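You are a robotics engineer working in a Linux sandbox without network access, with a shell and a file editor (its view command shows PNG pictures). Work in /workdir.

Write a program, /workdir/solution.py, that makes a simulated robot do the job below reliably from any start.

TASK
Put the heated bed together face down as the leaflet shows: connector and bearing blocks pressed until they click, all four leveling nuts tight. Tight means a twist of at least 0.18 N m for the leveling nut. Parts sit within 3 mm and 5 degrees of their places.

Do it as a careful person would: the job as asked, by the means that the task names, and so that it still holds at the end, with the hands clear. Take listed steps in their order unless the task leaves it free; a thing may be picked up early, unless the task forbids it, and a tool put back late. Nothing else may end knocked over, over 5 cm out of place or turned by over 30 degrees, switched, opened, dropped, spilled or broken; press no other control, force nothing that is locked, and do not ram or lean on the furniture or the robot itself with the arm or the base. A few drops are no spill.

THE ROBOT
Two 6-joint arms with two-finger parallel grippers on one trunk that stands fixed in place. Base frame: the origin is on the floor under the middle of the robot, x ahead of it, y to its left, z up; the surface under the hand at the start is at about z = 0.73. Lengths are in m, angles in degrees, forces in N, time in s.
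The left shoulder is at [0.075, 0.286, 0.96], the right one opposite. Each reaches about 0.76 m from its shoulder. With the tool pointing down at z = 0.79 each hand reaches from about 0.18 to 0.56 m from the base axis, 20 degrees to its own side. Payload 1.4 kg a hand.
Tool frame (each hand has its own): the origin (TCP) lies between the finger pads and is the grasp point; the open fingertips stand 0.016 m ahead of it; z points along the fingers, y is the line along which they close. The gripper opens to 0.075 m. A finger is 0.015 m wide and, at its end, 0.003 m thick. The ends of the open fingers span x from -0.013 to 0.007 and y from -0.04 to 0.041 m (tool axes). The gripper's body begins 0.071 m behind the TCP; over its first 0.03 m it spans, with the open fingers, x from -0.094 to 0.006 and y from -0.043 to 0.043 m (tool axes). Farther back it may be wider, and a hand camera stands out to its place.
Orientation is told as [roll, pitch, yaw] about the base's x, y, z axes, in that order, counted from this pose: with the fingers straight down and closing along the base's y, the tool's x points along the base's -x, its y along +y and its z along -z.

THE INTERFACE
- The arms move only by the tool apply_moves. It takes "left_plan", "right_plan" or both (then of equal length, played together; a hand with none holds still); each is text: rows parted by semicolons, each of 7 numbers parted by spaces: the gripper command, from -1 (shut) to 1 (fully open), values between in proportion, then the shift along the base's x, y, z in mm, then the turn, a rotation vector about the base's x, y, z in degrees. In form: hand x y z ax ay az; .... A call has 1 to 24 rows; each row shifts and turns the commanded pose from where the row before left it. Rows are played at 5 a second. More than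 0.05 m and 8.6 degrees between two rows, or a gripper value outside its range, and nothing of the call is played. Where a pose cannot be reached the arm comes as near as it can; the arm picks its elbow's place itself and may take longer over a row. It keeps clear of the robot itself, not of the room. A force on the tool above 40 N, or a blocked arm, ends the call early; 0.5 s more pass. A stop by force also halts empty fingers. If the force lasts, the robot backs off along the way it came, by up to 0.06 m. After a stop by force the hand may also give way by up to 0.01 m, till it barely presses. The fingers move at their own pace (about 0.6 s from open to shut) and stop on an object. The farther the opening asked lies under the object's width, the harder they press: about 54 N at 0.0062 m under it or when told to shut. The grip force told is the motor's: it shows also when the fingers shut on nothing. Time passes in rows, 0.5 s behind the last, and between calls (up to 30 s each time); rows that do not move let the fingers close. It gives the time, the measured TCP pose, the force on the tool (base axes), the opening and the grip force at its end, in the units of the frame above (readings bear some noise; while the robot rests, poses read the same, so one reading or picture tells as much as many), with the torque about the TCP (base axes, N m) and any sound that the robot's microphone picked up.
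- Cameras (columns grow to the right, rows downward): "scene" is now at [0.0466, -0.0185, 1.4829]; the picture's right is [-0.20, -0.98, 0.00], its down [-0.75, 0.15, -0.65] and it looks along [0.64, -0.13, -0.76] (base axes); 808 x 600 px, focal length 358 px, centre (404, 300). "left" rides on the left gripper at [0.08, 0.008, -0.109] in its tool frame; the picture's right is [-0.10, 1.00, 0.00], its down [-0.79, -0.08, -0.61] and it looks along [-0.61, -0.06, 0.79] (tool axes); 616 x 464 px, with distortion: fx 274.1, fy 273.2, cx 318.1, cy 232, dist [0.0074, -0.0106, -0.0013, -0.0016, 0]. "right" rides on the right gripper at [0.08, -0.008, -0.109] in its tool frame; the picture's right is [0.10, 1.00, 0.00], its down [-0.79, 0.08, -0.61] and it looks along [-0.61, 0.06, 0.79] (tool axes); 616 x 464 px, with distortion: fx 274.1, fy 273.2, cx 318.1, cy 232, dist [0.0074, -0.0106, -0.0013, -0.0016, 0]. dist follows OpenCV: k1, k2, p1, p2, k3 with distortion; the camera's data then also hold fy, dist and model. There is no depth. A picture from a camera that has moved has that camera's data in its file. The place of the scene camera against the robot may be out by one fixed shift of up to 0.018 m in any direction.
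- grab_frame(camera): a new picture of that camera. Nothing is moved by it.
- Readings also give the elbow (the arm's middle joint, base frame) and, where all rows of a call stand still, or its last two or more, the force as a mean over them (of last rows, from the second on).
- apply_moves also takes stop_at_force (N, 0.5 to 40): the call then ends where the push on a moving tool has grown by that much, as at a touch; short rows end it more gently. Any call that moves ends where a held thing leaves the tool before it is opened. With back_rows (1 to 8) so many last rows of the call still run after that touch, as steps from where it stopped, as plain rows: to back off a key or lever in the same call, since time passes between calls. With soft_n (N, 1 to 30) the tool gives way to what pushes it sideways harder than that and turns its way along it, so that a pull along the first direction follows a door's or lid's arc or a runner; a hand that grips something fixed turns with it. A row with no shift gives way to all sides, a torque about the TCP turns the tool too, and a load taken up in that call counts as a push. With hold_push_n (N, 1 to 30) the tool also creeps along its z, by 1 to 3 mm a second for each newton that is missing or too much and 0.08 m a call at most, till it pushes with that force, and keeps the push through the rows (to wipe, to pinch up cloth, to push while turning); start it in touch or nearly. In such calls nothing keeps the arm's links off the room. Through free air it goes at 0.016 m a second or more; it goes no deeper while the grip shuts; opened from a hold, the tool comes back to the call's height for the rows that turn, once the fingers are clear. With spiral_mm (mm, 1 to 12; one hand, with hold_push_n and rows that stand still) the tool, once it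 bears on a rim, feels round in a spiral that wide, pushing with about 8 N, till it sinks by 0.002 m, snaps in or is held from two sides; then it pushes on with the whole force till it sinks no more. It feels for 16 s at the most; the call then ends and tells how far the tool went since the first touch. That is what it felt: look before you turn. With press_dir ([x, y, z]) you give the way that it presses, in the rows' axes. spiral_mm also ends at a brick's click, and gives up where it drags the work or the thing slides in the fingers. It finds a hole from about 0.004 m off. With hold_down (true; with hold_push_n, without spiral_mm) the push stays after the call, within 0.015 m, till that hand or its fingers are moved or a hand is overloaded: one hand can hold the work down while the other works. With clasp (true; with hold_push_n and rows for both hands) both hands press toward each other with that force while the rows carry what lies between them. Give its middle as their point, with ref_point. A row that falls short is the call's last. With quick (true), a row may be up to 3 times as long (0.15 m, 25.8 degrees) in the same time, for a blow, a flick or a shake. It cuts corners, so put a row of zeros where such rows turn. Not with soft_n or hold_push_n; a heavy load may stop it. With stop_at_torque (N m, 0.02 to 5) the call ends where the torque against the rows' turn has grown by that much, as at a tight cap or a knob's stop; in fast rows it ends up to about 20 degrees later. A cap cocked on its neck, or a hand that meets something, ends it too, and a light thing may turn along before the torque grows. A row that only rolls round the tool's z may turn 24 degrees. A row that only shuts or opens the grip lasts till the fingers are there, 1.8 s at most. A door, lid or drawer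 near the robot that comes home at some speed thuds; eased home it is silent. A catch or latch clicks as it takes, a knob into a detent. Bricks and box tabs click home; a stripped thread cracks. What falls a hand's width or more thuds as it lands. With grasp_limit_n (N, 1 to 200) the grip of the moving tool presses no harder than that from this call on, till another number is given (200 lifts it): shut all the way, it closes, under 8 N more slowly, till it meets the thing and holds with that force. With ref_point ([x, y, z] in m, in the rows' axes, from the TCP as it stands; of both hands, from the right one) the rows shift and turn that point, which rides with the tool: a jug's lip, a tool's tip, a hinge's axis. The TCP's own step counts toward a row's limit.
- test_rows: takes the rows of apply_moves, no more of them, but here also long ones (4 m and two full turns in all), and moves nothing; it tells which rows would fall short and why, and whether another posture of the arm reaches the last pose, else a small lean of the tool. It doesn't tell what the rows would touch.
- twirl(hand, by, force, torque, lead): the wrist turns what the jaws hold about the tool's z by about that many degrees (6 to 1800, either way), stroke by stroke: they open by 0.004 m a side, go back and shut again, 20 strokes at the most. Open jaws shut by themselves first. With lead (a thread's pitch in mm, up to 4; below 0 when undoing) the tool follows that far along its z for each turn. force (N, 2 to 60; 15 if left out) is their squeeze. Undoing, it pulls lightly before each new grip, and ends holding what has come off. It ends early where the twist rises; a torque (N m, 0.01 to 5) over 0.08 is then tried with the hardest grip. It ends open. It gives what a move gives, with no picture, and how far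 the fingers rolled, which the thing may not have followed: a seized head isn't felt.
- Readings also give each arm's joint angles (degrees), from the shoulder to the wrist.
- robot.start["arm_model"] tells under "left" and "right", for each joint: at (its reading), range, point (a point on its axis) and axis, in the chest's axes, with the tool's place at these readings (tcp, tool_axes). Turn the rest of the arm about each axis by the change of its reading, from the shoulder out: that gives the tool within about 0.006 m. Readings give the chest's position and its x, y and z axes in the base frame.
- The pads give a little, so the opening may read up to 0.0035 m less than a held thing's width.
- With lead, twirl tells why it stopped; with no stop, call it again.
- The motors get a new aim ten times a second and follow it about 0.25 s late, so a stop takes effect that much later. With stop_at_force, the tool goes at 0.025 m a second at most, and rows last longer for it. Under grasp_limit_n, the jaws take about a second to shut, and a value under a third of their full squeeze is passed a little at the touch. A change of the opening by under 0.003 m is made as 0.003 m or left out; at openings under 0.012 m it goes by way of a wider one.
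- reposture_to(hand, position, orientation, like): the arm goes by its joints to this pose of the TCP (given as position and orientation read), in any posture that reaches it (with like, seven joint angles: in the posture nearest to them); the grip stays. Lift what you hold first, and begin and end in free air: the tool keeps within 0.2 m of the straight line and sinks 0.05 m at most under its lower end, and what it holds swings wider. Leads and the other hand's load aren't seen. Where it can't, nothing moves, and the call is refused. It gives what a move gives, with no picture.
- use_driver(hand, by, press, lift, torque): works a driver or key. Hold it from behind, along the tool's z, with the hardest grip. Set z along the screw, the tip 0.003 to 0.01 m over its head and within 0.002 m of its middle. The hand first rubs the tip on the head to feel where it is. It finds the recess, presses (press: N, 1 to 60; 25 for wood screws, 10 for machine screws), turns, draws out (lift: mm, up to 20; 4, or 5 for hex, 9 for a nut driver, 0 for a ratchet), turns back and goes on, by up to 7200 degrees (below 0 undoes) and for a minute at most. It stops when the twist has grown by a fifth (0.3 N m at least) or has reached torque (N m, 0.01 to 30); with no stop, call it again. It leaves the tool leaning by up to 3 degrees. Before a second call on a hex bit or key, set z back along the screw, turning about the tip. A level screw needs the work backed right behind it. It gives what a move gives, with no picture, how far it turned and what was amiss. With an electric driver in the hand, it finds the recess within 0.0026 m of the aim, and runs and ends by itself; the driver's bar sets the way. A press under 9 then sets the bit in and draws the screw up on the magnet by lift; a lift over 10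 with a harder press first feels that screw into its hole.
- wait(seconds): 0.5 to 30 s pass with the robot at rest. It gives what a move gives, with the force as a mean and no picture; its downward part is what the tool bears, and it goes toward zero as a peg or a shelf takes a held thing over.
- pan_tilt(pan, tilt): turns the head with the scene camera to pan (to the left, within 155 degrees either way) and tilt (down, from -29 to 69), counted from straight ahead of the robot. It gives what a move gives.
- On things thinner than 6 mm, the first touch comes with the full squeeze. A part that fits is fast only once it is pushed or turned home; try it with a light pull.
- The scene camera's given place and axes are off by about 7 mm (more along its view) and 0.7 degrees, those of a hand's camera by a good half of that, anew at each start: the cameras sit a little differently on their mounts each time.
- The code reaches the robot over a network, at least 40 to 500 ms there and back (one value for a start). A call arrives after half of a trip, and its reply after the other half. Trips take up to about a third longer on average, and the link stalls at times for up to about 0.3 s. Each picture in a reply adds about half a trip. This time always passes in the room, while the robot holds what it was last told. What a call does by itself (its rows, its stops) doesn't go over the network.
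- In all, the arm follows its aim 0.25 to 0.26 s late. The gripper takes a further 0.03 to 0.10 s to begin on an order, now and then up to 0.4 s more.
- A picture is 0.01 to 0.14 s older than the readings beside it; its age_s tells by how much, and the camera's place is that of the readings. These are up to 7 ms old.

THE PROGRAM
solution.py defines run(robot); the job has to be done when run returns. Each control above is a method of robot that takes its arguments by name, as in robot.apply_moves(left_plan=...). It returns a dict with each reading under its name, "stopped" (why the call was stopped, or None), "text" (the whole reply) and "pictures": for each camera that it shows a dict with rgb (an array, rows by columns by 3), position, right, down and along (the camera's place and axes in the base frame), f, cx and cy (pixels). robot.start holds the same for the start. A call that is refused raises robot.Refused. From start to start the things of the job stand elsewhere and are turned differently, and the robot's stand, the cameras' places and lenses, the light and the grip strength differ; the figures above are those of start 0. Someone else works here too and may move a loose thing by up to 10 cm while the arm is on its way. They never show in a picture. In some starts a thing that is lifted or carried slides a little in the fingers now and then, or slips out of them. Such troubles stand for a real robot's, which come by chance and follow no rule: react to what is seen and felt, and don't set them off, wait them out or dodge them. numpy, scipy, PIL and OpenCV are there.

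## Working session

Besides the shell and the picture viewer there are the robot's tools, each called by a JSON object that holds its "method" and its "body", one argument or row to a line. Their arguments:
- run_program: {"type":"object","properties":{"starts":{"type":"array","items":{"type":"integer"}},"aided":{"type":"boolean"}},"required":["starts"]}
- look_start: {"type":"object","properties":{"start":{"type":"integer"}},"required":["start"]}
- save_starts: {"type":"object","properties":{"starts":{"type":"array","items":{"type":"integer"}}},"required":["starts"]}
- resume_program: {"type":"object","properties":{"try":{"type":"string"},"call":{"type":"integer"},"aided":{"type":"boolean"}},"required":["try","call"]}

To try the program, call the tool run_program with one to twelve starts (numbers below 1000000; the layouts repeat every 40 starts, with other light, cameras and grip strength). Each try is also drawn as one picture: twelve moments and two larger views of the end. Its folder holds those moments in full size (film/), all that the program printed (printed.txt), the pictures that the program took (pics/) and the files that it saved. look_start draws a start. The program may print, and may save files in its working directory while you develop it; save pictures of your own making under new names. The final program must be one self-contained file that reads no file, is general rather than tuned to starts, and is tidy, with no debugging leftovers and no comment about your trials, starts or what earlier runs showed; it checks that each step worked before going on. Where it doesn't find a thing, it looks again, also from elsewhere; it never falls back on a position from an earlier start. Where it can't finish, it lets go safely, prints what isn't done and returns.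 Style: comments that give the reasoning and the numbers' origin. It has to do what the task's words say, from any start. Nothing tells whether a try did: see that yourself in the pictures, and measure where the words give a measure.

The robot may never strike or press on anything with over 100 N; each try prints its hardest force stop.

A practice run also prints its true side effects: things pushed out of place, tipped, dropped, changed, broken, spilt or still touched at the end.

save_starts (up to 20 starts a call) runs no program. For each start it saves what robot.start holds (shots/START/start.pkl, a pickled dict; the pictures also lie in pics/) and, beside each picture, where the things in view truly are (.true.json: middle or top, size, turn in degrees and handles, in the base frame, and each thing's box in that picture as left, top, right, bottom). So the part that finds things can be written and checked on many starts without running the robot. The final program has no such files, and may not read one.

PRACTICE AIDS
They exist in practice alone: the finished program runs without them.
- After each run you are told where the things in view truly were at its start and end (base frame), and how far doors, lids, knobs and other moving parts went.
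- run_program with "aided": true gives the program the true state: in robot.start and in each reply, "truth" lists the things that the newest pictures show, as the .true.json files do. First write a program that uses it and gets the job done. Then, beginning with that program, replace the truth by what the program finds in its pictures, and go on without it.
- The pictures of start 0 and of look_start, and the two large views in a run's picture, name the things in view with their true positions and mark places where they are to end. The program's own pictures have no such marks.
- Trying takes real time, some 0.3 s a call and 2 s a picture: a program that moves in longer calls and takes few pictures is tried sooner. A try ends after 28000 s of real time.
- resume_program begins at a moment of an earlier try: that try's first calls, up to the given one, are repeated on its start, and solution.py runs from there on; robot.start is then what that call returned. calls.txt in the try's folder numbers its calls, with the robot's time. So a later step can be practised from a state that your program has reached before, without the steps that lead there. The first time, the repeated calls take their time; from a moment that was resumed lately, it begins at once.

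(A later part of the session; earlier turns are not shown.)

```bash
cd /workdir; cat src/40_finding.py src/50_moves.py
```

```text
# ---------------------------------------------------------------------------
# Finding the parts: first as spots in a view from above that is put together
# from several pictures, then exactly, by fitting their edges.
# ---------------------------------------------------------------------------

CELL = 2.5 * MM
MAP_X, MAP_Y = np.meshgrid(np.arange(0.17, 0.84, CELL), np.arange(-0.6, 0.6, CELL), indexing="ij")


def from_above(views, heights, images):
    """Lays images(view), a list of them, onto the table's map and averages over the views, the sharper ones
    counting more. Gives the maps, and where any view saw the table."""
    points = np.stack([MAP_X, MAP_Y, heights + 0 * MAP_X], -1).astype(np.float32)
    total, weights = 0, 0
    for view in views:
        pixels, ray = view.project(points).astype(np.float32), view.eye - points
        distance = np.linalg.norm(ray, axis=-1)
        weight = view.shows(pixels) * (ray[..., 2] / distance) ** 3 / distance
        total = total + np.array([sample(image.astype(np.float32), pixels) for image in images(view)]) * weight
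        weights = weights + weight
    return (total / np.maximum(weights, 1e-9)).astype(np.float32), weights > 0.2


def outline_match(image, shape, turns, band):
    """The pose on the map where the image is highest in a band within the shape's outline and lowest in one
    around it, and that contrast."""
    n = int((shape.radius + band) / CELL) + 2
    best, cells = (-np.inf, None), np.stack(np.mgrid[-n:n + 1, -n:n + 1], -1).reshape(-1, 2) * CELL
    for turn in turns:
        points = np.c_[cells, np.full(len(cells), shape.corners[:, 2].min() + 2 * MM)] @ rot_z(turn)
        inside = (shape.distance(points) < 0).reshape(2 * n + 1, -1).astype(np.uint8)
        square = np.ones((2 * round(band / CELL) + 1,) * 2, np.uint8)
        inner, outer = inside - cv2.erode(inside, square), cv2.dilate(inside, square) - inside
        scores = cv2.filter2D(image, -1, (inner / inner.sum() - outer / outer.sum()).astype(np.float32))
        i = np.unravel_index(scores.argmax(), scores.shape)
        best = max(best, (scores[i], pose(rot_z(turn), (MAP_X[i], MAP_Y[i], BOARD_Z))), key=lambda b: b[0])
    return best[::-1]


def find_board(views):
    (green,), _ = from_above(views, BOARD_Z, lambda view: [ramp(view.greenness(), 0.05, 0.15)])
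    T, _ = outline_match(green, BOARD, rad(np.arange(0, 180, 4)), 25 * MM)
    T, contrast = outline_match(green, BOARD, heading(T) + rad(np.arange(-4, 4.1, 0.4)), 8 * MM)
    if contrast < 0.3:
        raise Trouble("the work board is not to be seen")
    return T if T[0, 1] > 0 else T @ pose(rot_z(np.pi))


def ground(board, points):
    """The height of the board or the table under these points."""
    local = apply(inverse(board), points)
    return np.where((np.abs(local[..., :2]) < BOARD_HALF).all(-1), BOARD_Z, TABLE_Z)


def spots(views, board, kinds):
    """For each kind, the places that have its colour and size, as (strength, point), the clearest first."""
    def images(view):
        red, blue, light = view.colours
        return [view.tint(kind) for kind in kinds] + [ramp(blue + 0.15 * red, 0.1, -0.2) * ramp(red, 0.3, 0.5), light]

    def disc(image, inner, outer):
        distance = np.hypot(*np.mgrid[-16:17, -16:17]) * CELL
        kernel = ((distance >= inner) & (distance < outer)).astype(np.float32)
        return cv2.filter2D(image, -1, kernel / kernel.sum())

    heights = ground(board, np.stack([MAP_X, MAP_Y, 0 * MAP_X], -1)) + 10 * MM
    (*maps, brass, light), seen = from_above(views, heights, images)
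    # Just behind the board stands the leaflet, with pictures of all the parts.
    local = apply(inverse(board), np.stack([MAP_X, MAP_Y, 0 * MAP_X], -1))
    seen &= local[..., 1] < 0.185
    found = {}
    for kind, image in zip(kinds, maps):
        if kind is CARRIAGE:
            T, contrast = outline_match(image * seen, kind.shape, rad(np.arange(0, 180, 5)), 10 * MM)
            found[kind] = [(contrast, T[:3, 3] + 12 * MM * UP)]
            continue
        around = disc(image, 1.3 * kind.spot, 2 * kind.spot)
        strength = disc(image, 0, kind.spot) - 1.5 * around
        if kind is NUT:  # shadows are dark, too, but have no brass in the middle
            strength = (strength + around) * ramp(disc(brass, 0, 7 * MM) - disc(brass, 9 * MM, 16 * MM), -0.03, 0.1)
        if kind is CONNECTOR:  # on the white table only its shading gives it away
            even = cv2.medianBlur(np.clip(light * 100 + 128, 0, 255).astype(np.uint8), 21) / 100 - 1.28
            uneven = np.minimum(np.abs(light - even), 0.3).astype(np.float32)
            shading = disc(uneven, 0, 1.3 * kind.spot) - disc(uneven, 2 * kind.spot, 3 * kind.spot)
            strength = np.maximum(strength, 4 * shading * ramp(disc(image, 0, 1.5 * kind.spot), 0.5, 0.8))
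        strength = strength * seen
        peaks = np.argwhere((strength >= cv2.dilate(strength, np.ones((11, 11)))) & (strength > 0.08))
        found[kind] = sorted(((strength[i, j], np.array([MAP_X[i, j], MAP_Y[i, j], heights[i, j]])) for i, j in peaks),
                             key=lambda spot: -spot[0])
    return found


class Sight:
    """One picture, prepared for fitting one kind of part. blockers: (shape, pose) of what may hide it."""

    def __init__(self, view, kind, blockers=()):
        self.view, self.shape, self.blockers = view, kind.shape, blockers
        self.tint = view.tint(kind, 0.8).astype(np.float32)
        self.near_tint = 0.3 + 0.7 * cv2.dilate(self.tint, np.ones((5, 5)))
        smooth = blurred(view.rgb, 0.6)
        self.slopes = [cv2.Sobel(smooth, -1, dx, 1 - dx, scale=1 / 8) for dx in (1, 0)]

    def edges(self, T):
        """The edge points in sight, with their pixels and normals; and which lie on the outline, where the
        normal points outwards."""
        view, eye = self.view, apply(inverse(T), self.view.eye)
        points, tangents = self.shape.edges(eye)
        world = apply(T, points)
        pixels = view.project(world)
        keep = view.shows(pixels)
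        if view.hand is not None:  # what stands out before the fingers is not hidden by them
            on_tool = apply(inverse(view.tool), world)
            keep |= (on_tool[:, 0] > 8 * MM) & (np.linalg.norm(on_tool, axis=1) < 50 * MM)
        keep &= ~self.shape.hides(points, eye, -0.15 * MM)
        for shape, place in self.blockers:
            keep &= ~shape.hides(apply(inverse(place), world), apply(inverse(place), view.eye), -0.3 * MM)
        # Points that crowd together in the picture would count the same evidence many times.
        keep = np.flatnonzero(keep)
        keep = keep[np.unique(np.floor(pixels[keep] / 2) @ (1, 1024), return_index=True)[1]]
        keep.sort()
        points, tangents, pixels = points[keep], tangents[keep], pixels[keep]
        rays = unit(points - eye)
        sideways = unit(np.cross(rays, tangents))
        normals = unit(view.project(apply(T, points + 0.1 * MM * tangents)) - pixels) @ [[0, -1], [1, 0]]
        normals *= np.sign(((view.project(apply(T, points + 0.1 * MM * sideways)) - pixels) * normals).sum(1))[:, None]
        left, right = (self.shape.hides(points + s * MM * sideways + 0.2 * rays, eye, 0) for s in (1, -1))
        normals[left & ~right] *= -1
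        return points, pixels, normals, left != right

    def crossing(self, pixels, normals):
        """How strongly the colour changes across these edges and not along them, 0 to 1."""
        gx, gy = (sample(slope, pixels) for slope in self.slopes)
        nx, ny = normals[..., :1], normals[..., 1:]
        across, along = np.linalg.norm(gx * nx + gy * ny, axis=-1), np.linalg.norm(gx * ny - gy * nx, axis=-1)
        return np.maximum(across - along, 0) / (across + 12) * sample(self.near_tint, pixels)

    def match(self, T, shifts):
        """How well the part at T fits the picture for each of these shifts in pixels, about 0 to 1."""
        _, pixels, normals, outline = self.edges(T)
        if outline.sum() < 8:
            return np.zeros(len(shifts))
        if len(shifts) > 1:
            pixels, normals, outline = (a[::len(a) // 70 + 1] for a in (pixels, normals, outline))
        at = pixels + shifts[:, None]
        inside, outside = (sample(self.tint, (at + s * normals)[:, outline]) for s in (-2.5, 2.5))
        return self.crossing(at, normals).mean(1) + 0.3 * (inside - 0.7 * outside).mean(1)

    def score(self, T):
        return self.match(T, np.zeros((1, 2)))[0]

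    def edge_points(self, T, reach):
        """For each edge point, the clearest change of colour within reach pixels; as a group for fit_pose."""
        points, pixels, normals, _ = self.edges(T)
        s = np.arange(-reach - 0.75, reach + 0.76, 0.25)
        at = pixels[:, None] + normals[:, None] * s[:, None]
        profiles = sample(self.view.rgb, at, cv2.INTER_CUBIC)
        slope = np.linalg.norm(profiles[:, 4:] - profiles[:, :-4], axis=2)
        a, b, c = slope[:, :-2], slope[:, 1:-1], slope[:, 2:]
        worth = ((b >= a) & (b > c) & (b > 7)) * np.sqrt(b) * np.exp(-(s[3:-3] / reach) ** 2)
        worth = worth * sample(self.near_tint, at[:, 3:-3])
        pick = np.arange(len(points)), worth.argmax(1)
        offset = s[3:-3][pick[1]] + 0.125 * (a - c)[pick] / np.minimum((a - 2 * b + c)[pick], -1e-6)
        found = worth[pick] > 0
        targets = pixels + normals * offset[:, None]
        return self.view, inverse(self.view.pose), points[found], targets[found], normals[found]


def refine(sights, expected, doubt, start=None, reaches=(4, 3, 2, 1.5, 1.5)):
    """The pose that fits the edges best, given its expected value and covariance (about the part's middle);
    and how well it fits."""
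    middle = pose(p=sights[0].shape.centre)
    step = np.zeros(6) if start is None else difference(start @ middle, expected @ middle)
    for reach in reaches:
        T = moved(expected @ middle, step) @ inverse(middle)
        groups = [sight.edge_points(T, reach) for sight in sights]
        groups = [(view, into, points - middle[:3, 3], *rest) for view, into, points, *rest in groups]
        step, _, _ = fit_pose(expected @ middle, doubt, step, groups, reach / 3, rounds=2)
    T = moved(expected @ middle, step) @ inverse(middle)
    return T, np.mean([sight.score(T) for sight in sights])


def spread(shift, turn, axes=np.eye(3), lever=np.zeros(3)):
    """A pose's covariance from its doubts along and about these axes, in mm and degrees.
    lever: from the point about which the thing turns to its middle."""
    A = np.kron(np.eye(2), axes)
    A[:3, 3:] = np.cross(axes.T, lever).T
    return A @ np.diag(np.r_[np.multiply(shift, (MM,) * 3), rad(np.multiply(turn, (1,) * 3))] ** 2) @ A.T


def likely_poses(sights, turns, point, reach, count):
    """Tries the part in each of these turns within reach of the point. Gives the best few poses."""
    centre, tried = sights[0].shape.centre, []
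    for R in turns:
        T, score = pose(R, point - R @ centre), 0
        normal, wanted = np.diag([1e-3, 1e-3, 0.02]), np.zeros(3)  # with one picture, the height stays
        for sight in sights:
            size = sight.view.pixel_size(point)
            steps = np.arange(-reach / size, reach / size + 1, 2)
            shifts = np.stack(np.meshgrid(steps, steps), -1).reshape(-1, 2)
            scores = sight.match(T, shifts)
            score += scores.max()
            J = (sight.view.project(point + MM * np.eye(3)) - sight.view.project(point)).T / MM * size
            normal, wanted = normal + J.T @ J, wanted + J.T @ shifts[scores.argmax()] * size
        tried.append((score, shifted(T, np.linalg.solve(normal, wanted))))
    best = []
    for _, T in sorted(tried, key=lambda t: -t[0]):
        if len(best) < count and all(norm(difference(T, other)[3:]) > rad(16) for other in best):
            best.append(T)
    return best


def board_edge(board, point):
    """How far the point lies outside the board's nearest edge, and that edge's outward direction."""
    local = apply(inverse(board), point)[:2]
    beyond = np.abs(local) - BOARD_HALF
    axis = beyond.argmax()
    return beyond[axis], board[:3, axis] * np.sign(local[axis])


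def laid_flat(kind, T):
    """T turned about the part's middle into the rest that it is within 7 degrees of; None if there is none."""
    for rest in kind.rests:
        up = T[:3, :3] @ rest[2]
        if not kind.period and abs(rest[2, 2]) < 0.5:  # a round part may lie on any line of its side
            up = unit(UP - T[:3, 2] * T[2, 2])
        if angle_between(up, UP) < rad(7):
            return turned(T, turn_onto(up, UP), apply(T, kind.shape.centre))
    return None


def headings(kind, rest, step):
    """The turns about the vertical that make a difference to a part that lies this way."""
    span = kind.period if abs(rest[2, 2]) > 0.99 else np.pi if kind in (SHORT_SPACER, TALL_SPACER) else 2 * np.pi
    return np.arange(0, max(span - 1e-6, 1e-6), step)


def sunk(kind, T, board):
    """Whether the part would stick in the board or the table, by more than both are known to."""
    points = apply(T, kind.shape.points)
    inside = (np.abs(apply(inverse(board), points)[:, :2]) < BOARD_HALF - 6 * MM).all(1)
    return (points[:, 2] < np.where(inside, BOARD_Z, TABLE_Z) - 4 * MM).any()


def fit_part(kind, views, board, point, blockers, thorough):
    """The pose of a part that lies near the point, and how well that fits the pictures. Parts lie flat or lean
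    on the board's edge; thorough also tries further from the point, and leaning any way."""
    sights, leans = [Sight(view, kind, blockers) for view in views], [np.eye(3)]
    beyond, outward = board_edge(board, point)
    if thorough:
        leans += [rot(rot_z(a)[0] * rad(27)) for a in rad(np.arange(0, 360, 72))]
    elif abs(beyond) < kind.shape.radius + 6 * MM and kind is not CARRIAGE:
        leans += [rot(np.cross(UP, outward) * rad(lean)) for lean in (18, 36)]
    step, fits = min(rad(15), 4 * MM / kind.shape.radius) * (1.5 if thorough else 1), []
    for rests in (kind.rests[:1], kind.rests[1:]):  # the other rests are tried unless upright fits beyond doubt
        turns = [lean @ rot_z(turn) @ rest for rest in rests for turn in headings(kind, rest, step) for lean in leans]
        if turns and not any(score > 0.8 for _, score in fits):
            starts = likely_poses(sights, turns, point, (22 if thorough else 11) * MM, 5)
            for T, score in (refine(sights, start, spread(4, 12)) for start in starts):
                # From most sides a block or nut looks the same upside down, which is by far the rarer way to lie.
                fits.append((T, score * (0.6 if sunk(kind, T, board) else 0.85 if T[2, 2] < -0.7 else 1)))
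    T, score = max(fits, key=lambda fit: fit[1])
    flat = laid_flat(kind, T)
    if flat is None:
        return T, score
    # What all but lies flat does lie flat, and then the fit has only three unknowns.
    sink = ground(board, apply(flat, kind.shape.centre)) - lowest(kind, flat)
    flat = shifted(flat, sink * UP * (abs(sink) < 2.5 * MM))
    level = refine(sights, flat, spread((2, 2, 0.7), (0.3, 0.3, 5)), reaches=(2, 1.5, 1.5))
    return level if level[1] > 0.85 * score else (T, score)


# ---------------------------------------------------------------------------
# Getting about. One arm works at a time while the other waits at its side.
# ---------------------------------------------------------------------------

# The assembly's top is at 0.795; nothing else on the table is as tall.
SAFE_Z = 0.812
# The plate that carries both arms: it reaches 0.16 m ahead, at a height of 0.89 m.
ARM_STAND = Shape([(0, 160, -450, 450, 730, 905)], step=100)


def tool_axes(azimuth, tilt, lean=0.0):
    """Fingers down with the camera looking towards azimuth, then tilted that way, then leaned sideways."""
    return rot_z(azimuth) @ rot_y(-tilt) @ rot_x(lean) @ POINTING_DOWN


def bearing(arm, point):
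    return math.atan2(point[1] - ARM_BASE[arm.side][1], point[0] - ARM_BASE[arm.side][0])


def hand_points(T, opening=FULL_OPENING):
    return apply(T, gripper_points(round(opening / MM))[0])


def crowded(arm, points, margin=25 * MM):
    return any(shape.distance(apply(T, points)).min() < margin for shape, T in arm.obstacles)


def eased(n):
    """n shares of a way that begins and ends gently."""
    t = np.arange(1, n + 1) / n
    return 0.5 * t + 0.5 * t * t * (3 - 2 * t)


def straight(arm, goal, step=8 * MM, **options):
    """Takes the tool along a straight way, by about that step a row."""
    start = arm.tool()
    gap = difference(goal, start)
    n = int(max(norm(gap[:3]) / step, norm(gap[3:]) / rad(6))) + 1
    return arm.glide([arm.reach(moved(start, gap * t)) for t in eased(n)], **options)


def upwards(arm, q, height, step):
    """The joints on the way straight up from q; where the reach ends, the shoulder alone does the rest."""
    start, way = arm.tool(arm.state(q)), [q]
    for t in eased(int(height / step) + 1):
        above = arm.solve(shifted(start, height * t * UP), -1.2 * RESERVE)
        if above is None:
            left = start[2, 3] + height * t - arm.tool(arm.state(way[-1]))[2, 3]
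            above = way[-1] + np.eye(6)[1] * left / jacobian(arm.side, way[-1])[2, 1]
        way.append(above)
    return way[1:]


def rise(arm, height):
    arm.glide(upwards(arm, arm.q, height, 8 * MM))


def travel(arm, q, load=np.zeros((0, 3))):
    """Goes to these joints over the top of everything. load: the corners of what is held, in the tool's axes."""
    points = np.vstack([gripper_points(round(arm.opening / MM))[0], load])

    def lifted(q, z):
        """The shoulder is drawn back until the hand is high and clear enough, which no reach can hinder."""
        for _ in range(6):
            T = arm.tool(arm.state(q))
            world = apply(T, points)
            short = max(z - world[:, 2].min(), 0.02 * crowded(arm, world))
            if short < 2 * MM:
                break
            q = q - np.eye(6)[1] * short / max(0.2, norm((T[:3, 3] - ARM_BASE[arm.side])[:2]))
        return q

    def risen(q):
        """The way straight up from these joints to the safe height."""
        height = SAFE_Z - apply(arm.tool(arm.state(q)), points)[:, 2].min()
        return [q] + (upwards(arm, q, height, 15 * MM) if height > 4 * MM else [])

    up, down = risen(arm.q), risen(q)[::-1]
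    gap = down[0] - up[-1]
    shift = difference(chain(arm.side, down[0])[0], chain(arm.side, up[-1])[0])
    n = int(max(np.abs(gap).max() / rad(6), norm(shift[:3]) / 0.03, norm(shift[3:]) / rad(6))) + 1
    across = [lifted(up[-1] + gap * t, SAFE_Z) for t in eased(n)]
    if not arm.glide(up[1:] + across + down[1:] + [q], free=True):
        raise Trouble(f"the {arm.side} arm was stopped on its way: {arm.reply['stopped']}")
    if arm.adrift or (np.abs(arm.q - q) > 1.5 * LAG + rad(0.5)).any():
        arm.anchor(q)


def park(arm):
    """Beside the table's near corner, out of the scene camera's way and of the other arm's."""
    out = 1 if arm.side == "left" else -1
    q = arm.reach(pose(tool_axes(out * rad(15), 0), (0.29, out * 0.43, 0.96)))
    if np.abs(q - arm.q).max() > rad(5):
        travel(arm, q)


def viewpoints(arm, point, aside, least):
    """Joints and camera poses that show the point from the safe height and at least that far off, by the angle
    aside clear of the fingertips."""
    out = []
    for turn, tilt in itertools.product(rad(np.arange(-75, 76, 25)), rad(np.arange(-24, 41, 8))):
        T = pose(tool_axes(bearing(arm, point) + turn, tilt))
        eye = (T @ arm.mount)[:3, 3]
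        ray = rot(T[:3, 1] * aside) @ unit(-eye)
        nearest = (SAFE_Z + 2 * MM - hand_points(T)[:, 2].min() + eye[2] - point[2]) / max(-ray[2], 0.05)
        for distance in max(nearest, least) + np.array([0, 0.04, 0.09]):
            there = shifted(T, point - distance * ray - eye)
            q = arm.solve(there)
            if distance < 0.45 and q is not None and not crowded(arm, hand_points(there)):
                out.append((q, there @ arm.mount))
                break
    return out
```

```bash
cd /workdir; cat src/60_cell.py src/65_survey.py src/70_grasps.py
```

```text
# ---------------------------------------------------------------------------
# The work place: what is where, and looking.
# ---------------------------------------------------------------------------

class Cell:
    def __init__(self, robot):
        self.robot = robot
        self.sounds = []     # all snaps and pops so far
        self.arms = {side: Arm(robot, side, self.sounds) for side in SIDES}
        self.gauge = self.board = self.working = None
        self.calibrated = False
        self.hold = None     # the part in a hand
        self.loose = []      # the parts that lie about
        self.doubtful = []   # those of them that have to be looked at anew
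        self.mounted = []    # the parts that are in place, with their poses on the plate
        self.fixtures = []   # (shape, pose) of what else is in the way
        self.mishaps = []    # (arm, its tool's pose) at which something has gone wrong

    @property
    def plate(self):
        return self.gauge.plate

    def assembly(self, but=None):
        return [(PLATE, self.plate)] + [(p.kind.shape, self.plate @ p.pose) for p in self.mounted if p is not but]

    def furniture(self):
        return [(BOARD, self.board), (LEAFLET, self.board)] + self.fixtures

    def things(self, but=None):
        """(shape, pose) of all that is on the table."""
        loose = [(part.kind.shape, part.pose) for part in self.loose if part is not but]
        return self.furniture() + self.assembly() + loose

    def nearer_arm(self, point):
        return self.arms["left" if point[1] > 0 else "right"]

    def use(self, arm):
        park(self.arms[SIDES[1 - SIDES.index(arm.side)]])
        self.working = arm
        return arm

    def grab(self, camera):
        reply = self.robot.grab_frame(camera=camera)
        self.sounds += heard(reply)
        return View(reply["pictures"][camera])

    def scene(self):
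        for arm in self.arms.values():
            park(arm)
        return self.grab("scene")

    def snap(self, arm):
        """A hand camera's picture, posed by the arm's model, with the hand's own outline marked."""
        view = self.grab(arm.side)
        view.arm, view.state, view.opening = arm, arm.state(), arm.opening
        self.mark_hand(view)
        return view

    def mark_hand(self, view):
        view.pose = view.arm.camera(view.state)
        view.hand = inverse(view.pose) @ view.arm.tool(view.state)
        view.free[3:-3, 3:-3] = 1
        for side in (1, -1):
            view.cover(apply(view.tool, finger(view.opening, side) * MM), 3 if view.arm.calibrated else 14)
        view.cover(apply(view.tool, np.array(list(itertools.product((-94, 8), (-45, 45), (-58, -75)))) * MM), 6)

    def spot_plate(self):
        """The plate's rough pose from the scene camera, which looks other ways if the plate does not show."""
        for pan, tilt in ((0, 60), (15, 50), (-15, 68)):
            self.robot.pan_tilt(pan=pan, tilt=tilt)
            view = self.scene()
            T, contrast = search_plate(view)
            if contrast > 0.35:
                if self.board is None:
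                    self.note_board([view])
                return T @ pose(rot_z(socket_side(view, T).argmax() * np.pi / 2))
        raise Trouble("the bed plate is not to be seen")

    def note_board(self, views):
        self.board = find_board(views)
        for arm in self.arms.values():
            arm.obstacles = [(ARM_STAND, np.eye(4)), (LEAFLET, inverse(self.board))]

    def settle_socket(self, views):
        scores = sum(socket_side(view, self.plate) for view in views)
        self.gauge.plate = self.plate @ pose(rot_z(scores.argmax() * np.pi / 2))

    def gauge_poses(self, arm):
        """Joints from which the plate is in view, drawn so that they differ as much as working poses do."""
        random, centre, out = np.random.default_rng(1), self.plate[:3, 3], []
        camera = View(self.robot.start["pictures"][arm.side])
        for _ in range(3000):
            turn, tilt, lean = rad(random.uniform((-80, -25, -25), (80, 35, 25)))
            place = np.r_[centre[:2] + random.uniform((-0.36, -0.33), (0.0, 0.33)), random.uniform(0.85, 0.95)]
            T = pose(tool_axes(bearing(arm, place) + turn, tilt, lean), place)
            camera.pose = T @ arm.mount
            pixel = camera.project(centre)
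            if 130 < pixel[0] < 490 and 60 < pixel[1] < 215 and norm(camera.eye - centre) < 0.4:
                q, points = arm.solve(T, rad(3)), hand_points(T)
                if q is not None and points[:, 2].min() > SAFE_Z + 0.02 and not crowded(arm, points, 45 * MM):
                    out.append(q)
        return out

    def calibrate(self):
        """Shows each camera the plate from nine poses, each as unlike the earlier ones as can be."""
        self.gauge, views = Gauge(self.arms, self.spot_plate()), []
        for arm in self.arms.values():
            poses, visited, good = np.array(self.gauge_poses(self.use(arm))), [], 0
            while good < 9:
                if len(visited) > 16 or not len(poses):
                    raise Trouble(f"the {arm.side} camera does not see the plate well enough")
                weights = (2, 1, 1, 1.5, 1.5, 0.7)  # for how far each joint ranges
                apart = [np.linalg.norm((poses - q) * weights, axis=1) for q in visited]
                worth = np.min(apart, axis=0) if visited else -np.linalg.norm(poses - poses.mean(0), axis=1) * 5
                visited.append(poses[(worth - 0.15 * np.abs(poses - arm.q).max(1)).argmax()])
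                travel(arm, visited[-1])
                views.append(self.snap(arm))
                good += bool(self.gauge.update(arm, views[-1]))
            arm.calibrated = True
        # The first pictures were weighed about a poor guess, so all are gone through once more.
        self.gauge.forget()
        for view in views:
            self.mark_hand(view)
            self.gauge.update(view.arm, view)
        for view in views:
            self.mark_hand(view)
        self.settle_socket(views)
        self.note_board(views)
        self.calibrated = True

    def look(self, arm, held=(), **options):
        """A picture from where the arm is; the plate, if in view, sets it and the arm's model right.
        held: (shape, pose) of what is in the hand."""
        view = self.snap(arm)
        covers = [(PLATE, pose(p=-2 * MM * UP))] + [(part.kind.shape, part.pose) for part in self.mounted]
        covers += [(shape, inverse(self.plate) @ T) for shape, T in held]
        carriage = next((part.pose for part in self.mounted if part.kind is CARRIAGE), None)
        view.on_plate = self.gauge.update(arm, view, covers, carriage, **options)
        return view

    def look_at(self, arm, point, earlier=(), distance=0.0):
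        """A picture of the point from a side that the earlier pictures did not take: a close one, or from that
        distance one of all around it."""
        screens = [(shape, inverse(T)) for shape, T in self.assembly()
                   if shape.distance(apply(inverse(T), [point]))[0] > 4 * MM]

        def cost(option):
            q, eye = option[0], option[1][:3, 3]
            apart = min([angle_between(eye - point, view.eye - point) for view in earlier] + [rad(50)])
            hidden = any(shape.hides(apply(T, [point]), apply(T, eye), 3 * MM)[0] for shape, T in screens)
            slant = abs(angle_between(eye - point, UP) - rad(20 if distance else 35))
            return norm(eye - point) + 0.1 * slant - 0.3 * apart + 0.03 * norm(q - arm.q) + 0.3 * hidden

        for aside in rad([22, 8] if distance else [8, 28]):
            options = viewpoints(arm, point, aside, distance)
            if options:
                travel(self.use(arm), min(options, key=cost)[0])
                return self.look(arm)
        raise Trouble(f"the {arm.side} camera cannot be brought near {point.round(2)}")

    def check_plate(self):
        """Makes sure where the plate lies, even if it has been moved far."""
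        for shift, turn in ((3, 3), (12, 8), (12, 3)):
            anew = (shift, turn) == (12, 3)
            if anew:
                T = self.spot_plate()
                quarters = round((heading(self.plate) - heading(T)) / (np.pi / 2))
                self.gauge.plate = T @ pose(rot_z(quarters * np.pi / 2))
            self.gauge.loosen(shift * MM, rad(turn))
            views, centre = [], self.plate[:3, 3]
            for _ in range(2):
                views.append(self.look_at(self.nearer_arm(centre), centre, views, 0.26))
            if all(view.on_plate for view in views):
                if anew and not self.mounted:
                    self.settle_socket(views)
                return
        raise Trouble("the bed plate is not to be made out")


# ---------------------------------------------------------------------------
# Keeping track of the loose parts, which may also be dropped or moved by others.
# ---------------------------------------------------------------------------

FITS = 0.38  # a part's edges match with 0.5 to 1, anything else with under 0.2


def missing(cell, kind):
    return kind.count - sum(part.kind is kind for part in cell.loose + cell.mounted)


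def known_parts(cell):
    return cell.loose + [Part(part.kind, cell.plate @ part.pose) for part in cell.mounted]


def examine(cell, kind, point, thorough=False):
    """Looks closely at the point from two sides. If that leaves a doubt, or with thorough shows nothing, also from
    a third. A part of this kind that is there is entered among the loose ones and returned."""
    arm = cell.nearer_arm(point)
    blockers = [(shape, T) for shape, T in cell.assembly() if norm(T[:3, 3] - point) < shape.radius + 0.06]
    views = [cell.look_at(arm, point)]
    for last in (False, True):
        views.append(cell.look_at(arm, point, views))
        T, score = fit_part(kind, views, cell.board, point, blockers, last)
        part = Part(kind, T)
        P('examine', kind.name, last, score, point * 1e3, part.centre * 1e3, 'tilt', deg(angle_between(T[:3, 2], UP)), truth_gap(cell, part)); shot(views[-1], kind, T, f'ex {score:.2f}')  #D
        if any(p.kind is kind and norm(p.centre - part.centre) < 10 * MM for p in known_parts(cell)):
            return None
        if score > (FITS if last else FITS + 0.1):
            cell.loose.append(part)
            if kind is CARRIAGE and not cell.fixtures:
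                cell.fixtures.append((RAILS, T))
            return part
        if score < 0.22 and not thorough:
            break
    return None


def overview(cell, attempt):
    """Three wide pictures of each half of the board and what lies round it; at each attempt from elsewhere."""
    random, views = np.random.default_rng(attempt), []
    for out, arm in zip((-1, 1), cell.arms.values()):
        for x, y in ((0.08, -0.14), (0.31, -0.13), (0.2, 0.08)):
            point = apply(cell.board, np.r_[(out * x, y) + random.uniform(-0.06, 0.06, 2) * (attempt > 0), 0])
            point[0] = max(point[0], 0.28)
            if viewpoints(arm, point, rad(22), 0.3):
                views.append(cell.look_at(arm, point, distance=0.3))
    return views


def survey(cell, attempts=2):
    """Brings the list of loose parts up to date. Parts that still show where they were are taken as unmoved."""
    for attempt in range(len(cell.mishaps), len(cell.mishaps) + attempts):
        kinds = [kind for kind in KINDS if sum(part.kind is kind for part in cell.mounted) < kind.count]
        found = spots(overview(cell, attempt), cell.board, kinds) if kinds else {}
        for kind, candidates in found.items():
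            places = [point for _, point in candidates]
            P('spots', kind.name, [(round(float(s), 2), *(p[:2] * 1e3).round().astype(int).tolist()) for s, p in candidates[:kind.count + 2]])  #D
            for part in [part for part in cell.loose if part.kind is kind]:
                if part in cell.doubtful or all(norm((point - part.centre)[:2]) > 15 * MM for point in places):
                    cell.loose.remove(part)
                    places.insert(0, part.centre)
            misses = []
            for point in places:
                taken = [p for p in known_parts(cell) if norm((p.centre - point)[:2]) < (p.kind.spot or 0.02) + 5 * MM]
                if missing(cell, kind) and len(misses) < 4 and not taken:
                    if all(norm(point - other) > 10 * MM for other in misses):
                        if not examine(cell, kind, point, thorough=attempt > 0):
                            misses.append(point)
        cell.doubtful = []
        if not any(missing(cell, kind) for kind in KINDS):
            return


# ---------------------------------------------------------------------------
# Choosing how to hold a part. One grip has to suit both where it lies and where
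# it goes; if none does, the part is set down in between, the other way up, turned,
# or where the other arm can take it.
# ---------------------------------------------------------------------------

class Terrain:
    """What stands on the table, as maps with cells of 1 mm: for each height, how far it is to the nearest thing
    that reaches higher. Things count as solid right down, so where the hand has room it can also come and go
    straight from above. things: (shape, pose). bold: the hand keeps only a third of its usual distance."""

    CORNER, CELLS = np.array([0.05, -0.65]), (850, 1300)

    def __init__(self, things, bold=False):
        self.bold = bold
        solids = [apply(T, solid) for shape, T in [*things, (ARM_STAND, np.eye(4))] for solid in shape.solids]
        tops = np.array([max(round(2 * solid[:, 2].max() / MM) * MM / 2, TABLE_Z + MM) for solid in solids])
        self.levels, free = np.r_[TABLE_Z, np.unique(tops)], np.ones(self.CELLS, np.uint8)
        self.maps = np.zeros((len(self.levels) + 1, *self.CELLS), np.uint8)  # in half mm
        self.maps[-1] = 255
        for i in range(len(self.levels) - 1, 0, -1):
            for solid in itertools.compress(solids, tops == self.levels[i]):
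                outline = ((solid[:, :2] - self.CORNER)[:, ::-1] / MM * 16).round().astype(np.int32, order="C")
                cv2.fillConvexPoly(free, cv2.convexHull(outline), 0, shift=4)
            self.maps[i] = cv2.convertScaleAbs(cv2.distanceTransform(free, cv2.DIST_L2, 5), alpha=2)

    def distance(self, points):
        cells = np.clip(((points[..., :2] - self.CORNER) / MM).round(), 0, np.subtract(self.CELLS, 1)).astype(int)
        return self.maps[np.searchsorted(self.levels, points[..., 2]), cells[..., 0], cells[..., 1]] * (MM / 2)

    def room(self, tools, opening):
        """For an array of tool poses, by how much the hand could be off sideways without touching anything."""
        points, beside, below = gripper_points(round(opening / MM))
        beside, below, rooms = beside / (3 if self.bold else 1), below / (3 if self.bold else 1), []
        for T in np.array_split(np.asarray(tools), len(tools) // 1000 + 1):
            world = points @ T[:, :3, :3].transpose(0, 2, 1) + T[:, None, :3, 3] - below[:, None] * UP
            rooms.append((self.distance(world) - beside).min(1))
        return np.concatenate(rooms)

    def best_opening(self, T, width):
        """The opening that leaves the fingers most room inside and outside, and that room."""
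        openings = np.minimum(width + np.array([4, 6, 8, 11, 14, 18, 23, 28]) * MM, FULL_OPENING)
        rooms = np.array([self.room([T], opening)[0] for opening in openings])
        best = (rooms + 0.1 * openings).argmax()
        return openings[best], rooms[best]


class Grips:
    """All ways to pinch a kind of part, as arrays by pinch and by the tool's tilt about the closing line.
    tool: the tool's pose on the part. point, width: what is pinched. cost: less is firmer. firm: good for mounting.
    bold: also with the very tips and edges of the pads, which will do to get a part into the open."""

    TILTS = rad(np.arange(0, 360, 6))
    # How far the fingertips go past the point and how far beside it they are, in mm.
    FIRM, SLIGHT = [(2.5, 0), (4.5, 0), (7, 0), (10, 0)], [(1, 0), (1.5, -3.5), (1.5, 3.5), (4, -4), (4, 4)]

    def __init__(self, kind, bold):
        pinches = []
        for turn, width, points in kind.holds:
            skin, _, _ = gripper_points(round(width + 6))
            ways = itertools.product(points.items(), (0, 180) if kind.period else (0,), self.FIRM + self.SLIGHT * bold)
            for (point, cost), side, (past, aside) in ways:
                axes = [tool_axes(rad(turn + side), tilt) for tilt in self.TILTS]
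                tools = np.array([pose(R, (point + R @ (aside, 0, past - 16)) * MM) for R in axes])
                clear = [kind.shape.distance(apply(T, skin)).min() > 2 * MM for T in tools]
                costs = np.where(clear, cost + 4 / past + 0.5 * abs(aside), np.inf)
                pinches.append((tools, np.array(point) * MM, width * MM, costs, (past, aside) in self.FIRM))
        self.tool, self.point, self.width, self.cost, self.firm = map(np.array, zip(*pinches))


grips_for = functools.lru_cache(None)(Grips)


def twins(kind, T):
    """The poses in which the part looks the same as at T. For round parts, those with their y about level."""
    if not kind.period:
        T = T @ pose(rot_z(math.atan2(T[2, 1], T[2, 0])))
    poses = [T @ pose(rot_z(turn)) for turn in np.arange(0, 2 * np.pi - 1e-6, kind.period or rad(15))]
    if kind in (SHORT_SPACER, TALL_SPACER) and T[2, 2] < 0.9:
        poses += [P @ pose(rot_x(np.pi), 2 * kind.shape.centre) for P in poses]
    return [P for P in poses if kind.period or abs(P[2, 1]) < 0.25]


def posture_costs(arm, tools, bold=False):
    """For an array of tool poses: infinite unless the arm can be there and 35 mm above; else a cost that grows
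    near the joints' limits, and as the wrist leaves its stiffest place, which is over the fingertips."""
    q = np.array([arm.joints(tools), arm.joints(shifted(tools, 35 * MM * UP))])
    spare = np.nan_to_num(np.minimum(q - JOINT_LOW, JOINT_HIGH - q), nan=-1).min(0)
    slant = np.arccos(np.clip(-tools[:, 2, :3] @ unit(WRIST_TO_TCP), -1, 1))
    costs = (np.exp(-spare / rad(12)).sum(1) + (slant / rad(30)) ** 2 + (q[0, :, 4] / rad(45)) ** 2
             + (tools[:, 2, 1] / 0.2) ** 2)
    return np.where((spare > -0.6 * RESERVE * bold).all(1), costs, np.inf)


def stance_costs(cell, grips, poses, terrain, gaps=(4, 7, 11), weight=0.4):
    """What it costs to have the hand on the part at these poses, by arm, pose, pinch and tilt.
    gaps: between pad and part, in mm; the best counts. weight: how much the arm's posture matters."""
    poses = np.array(poses)
    costs = np.full((2, len(poses), *grips.cost.shape), np.inf, np.float32)
    for i, (tools, width) in enumerate(zip(grips.tool, grips.width)):
        # Beyond a tilt of 55 degrees the camera is in the table.
        upward = poses[:, 2, :3] @ tools[:, :3, 1:3]
        steep = (upward[..., 1] < -0.57) & (np.abs(upward[..., 0]) < 0.55)
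        tilt, at = np.nonzero(steep & np.isfinite(grips.cost[i, :, None]))
        T = poses[at] @ tools[tilt]
        postures = np.array([posture_costs(arm, T, terrain.bold) * weight for arm in cell.arms.values()])
        for arm, failed in cell.mishaps[-4:]:
            alike = (T[:, :3, :3] * failed[:3, :3]).sum((1, 2)) > 1 + 2 * math.cos(rad(20))
            postures[SIDES.index(arm.side)] += 2 * alike
        some = np.isfinite(postures).any(0)
        room = np.max([terrain.room(T[some], min(width + 2 * gap * MM, FULL_OPENING)) for gap in gaps], axis=0)
        tight = np.where(room > MM, 3 * np.exp((MM - room) / (1.5 * MM)) + 0.5 * np.exp(-room / (8 * MM)), np.inf)
        costs[:, at[some], i, tilt[some]] = postures[:, some] + tight
    return costs


def free_places(cell, kind, terrain):
    """Level places with room around them, spread over what the arms reach well. They are on the board or on
    the 9 cm of table before it, as other things may lie further off."""
    local = np.stack(np.meshgrid(np.arange(-0.34, 0.341, 0.01), np.arange(-0.24, 0.141, 0.01), 0), -1).reshape(-1, 3)
    points = apply(cell.board, local)
    points[:, 2] = ground(cell.board, points)
    room = terrain.distance(points + MM * UP) - kind.shape.radius
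    usable = (np.abs((np.abs(local[:, :2]) - BOARD_HALF).max(1)) > kind.shape.radius + 8 * MM) & (room > 14 * MM)
    # The white connector is seen better on the board than on the white table.
    costs = np.where(usable, -2 * np.minimum(room, 0.05) + 0.02 * (kind is CONNECTOR) * (points[:, 2] < BOARD_Z), 9)
    wishes = [(0.33, 0)] + [(x, out * y) for x, y in ((0.36, 0.08), (0.34, 0.2), (0.45, 0.22), (0.42, 0.34))
                            for out in (1, -1)]
    best = {(costs + np.linalg.norm(points[:, :2] - wish, axis=1)).argmin() for wish in wishes}
    return [points[i] for i in sorted(best) if usable[i]]


def stations(cell, kind, terrain):
    """The poses in which a part can be set down; and for each the number of its station, which twins share."""
    poses, numbers = [], []
    for place, rest in itertools.product(free_places(cell, kind, terrain), kind.rests):
        for turn in headings(kind, rest, rad(30)):
            T = pose(rot_z(turn) @ rest)
            T = shifted(T, place - np.r_[apply(T, kind.shape.centre)[:2], lowest(kind, T)])
            number = len(poses)
            poses += twins(kind, T)
            numbers += [number] * (len(poses) - number)
    return np.array(poses), np.array(numbers)


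class Carry:
    """One move of a part. start, goal: its poses. final: the goal is the one asked for, not a station."""

    def __init__(self, arm, grips, pinch, tilt, start, goal, final, cost, bold):
        self.arm, self.start, self.goal, self.final, self.cost, self.bold = arm, start, goal, final, cost, bold
        self.tool, self.point, self.width = grips.tool[pinch, tilt], grips.point[pinch], grips.width[pinch]


# The hand can tilt by 48 degrees one way and 36 the other before it meets the table, not quite enough to stand
# a part up. So a part may be set down leaning by one or two steps of tilt, from which it drops onto its foot.
LEANS = {0: 0.0, 1: 0.6, -1: 0.6, 2: 1.8, -2: 1.8}
REGRIP_COST = 1.5


def next_carry(cell, part, goals=None, reserved=(), bold=False):
    """The first carry on the cheapest way to one of the goal poses, by way of three stations at most. Without
    goals, the part only has to get off the reserved things. bold: in taking it; that is tried if nothing else does."""
    kind, grips, starts = part.kind, grips_for(part.kind, bold), twins(part.kind, part.pose)
    takes = stance_costs(cell, grips, starts, Terrain(cell.things(), bold))
    terrain = Terrain(cell.things(part) + list(reserved))
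    finals = stance_costs(cell, grips, goals, terrain, (2,), 1.0) if goals else np.full_like(takes, np.inf)
    first, direct = takes.min(1) + grips.cost, np.where(grips.firm[:, None], finals.min(1), np.inf)
    onward = direct  # by arm and grip: the cost of all that follows once the part is held that way
    if np.isfinite(first).any() and not (first + direct).min() < (direct + grips.cost).min() + 2 * REGRIP_COST:
        poses, numbers = stations(cell, kind, terrain)
        if len(poses):
            stances = stance_costs(cell, grips, poses, terrain, (8,))
            puts = functools.reduce(np.minimum, (np.roll(stances, -lean, -1) + cost for lean, cost in LEANS.items()))
            puts += REGRIP_COST + 0.5 * (poses[:, 2, 2] < 0.99)[:, None, None]
            for _ in range(3):
                rest = np.full(len(poses), np.inf if goals else 0.0)
                np.minimum.at(rest, numbers, (stances + (grips.cost + onward)[:, None]).min((0, 2, 3)))
                via = puts + rest[numbers, None, None].astype(np.float32)
                onward = np.minimum(direct, via.min(1))
    a, pinch, tilt = best = np.unravel_index((first + onward).argmin(), first.shape)
    if not np.isfinite((first + onward)[best]):
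        if not bold:
            return next_carry(cell, part, goals, reserved, True)
        raise Trouble(f"no grip brings the {kind.name} to its place")
    final = bool(direct[best] <= onward[best])
    if final:
        goal = goals[finals[a, :, pinch, tilt].argmin()]
    else:
        at = via[a, :, pinch, tilt].argmin()
        lean = min(LEANS, key=lambda n: stances[a, at, pinch, (tilt + n) % len(Grips.TILTS)] + LEANS[n])
        goal = poses[at] @ grips.tool[pinch, (tilt + lean) % len(Grips.TILTS)] @ inverse(grips.tool[pinch, tilt])
        goal = shifted(goal, (lowest(kind, poses[at]) - lowest(kind, goal)) * UP)
    start = starts[takes[a, :, pinch, tilt].argmin()]
    return Carry(cell.arms[SIDES[a]], grips, pinch, tilt, start, goal, final, (first + onward)[best] + 5 * bold, bold)


def within_grasp(cell, part, things, bold=False):
    """Whether a hand could take the part if only these things stood about."""
    grips, terrain = grips_for(part.kind, bold), Terrain(things, bold)
    return np.isfinite(stance_costs(cell, grips, twins(part.kind, part.pose), terrain)).any()
```

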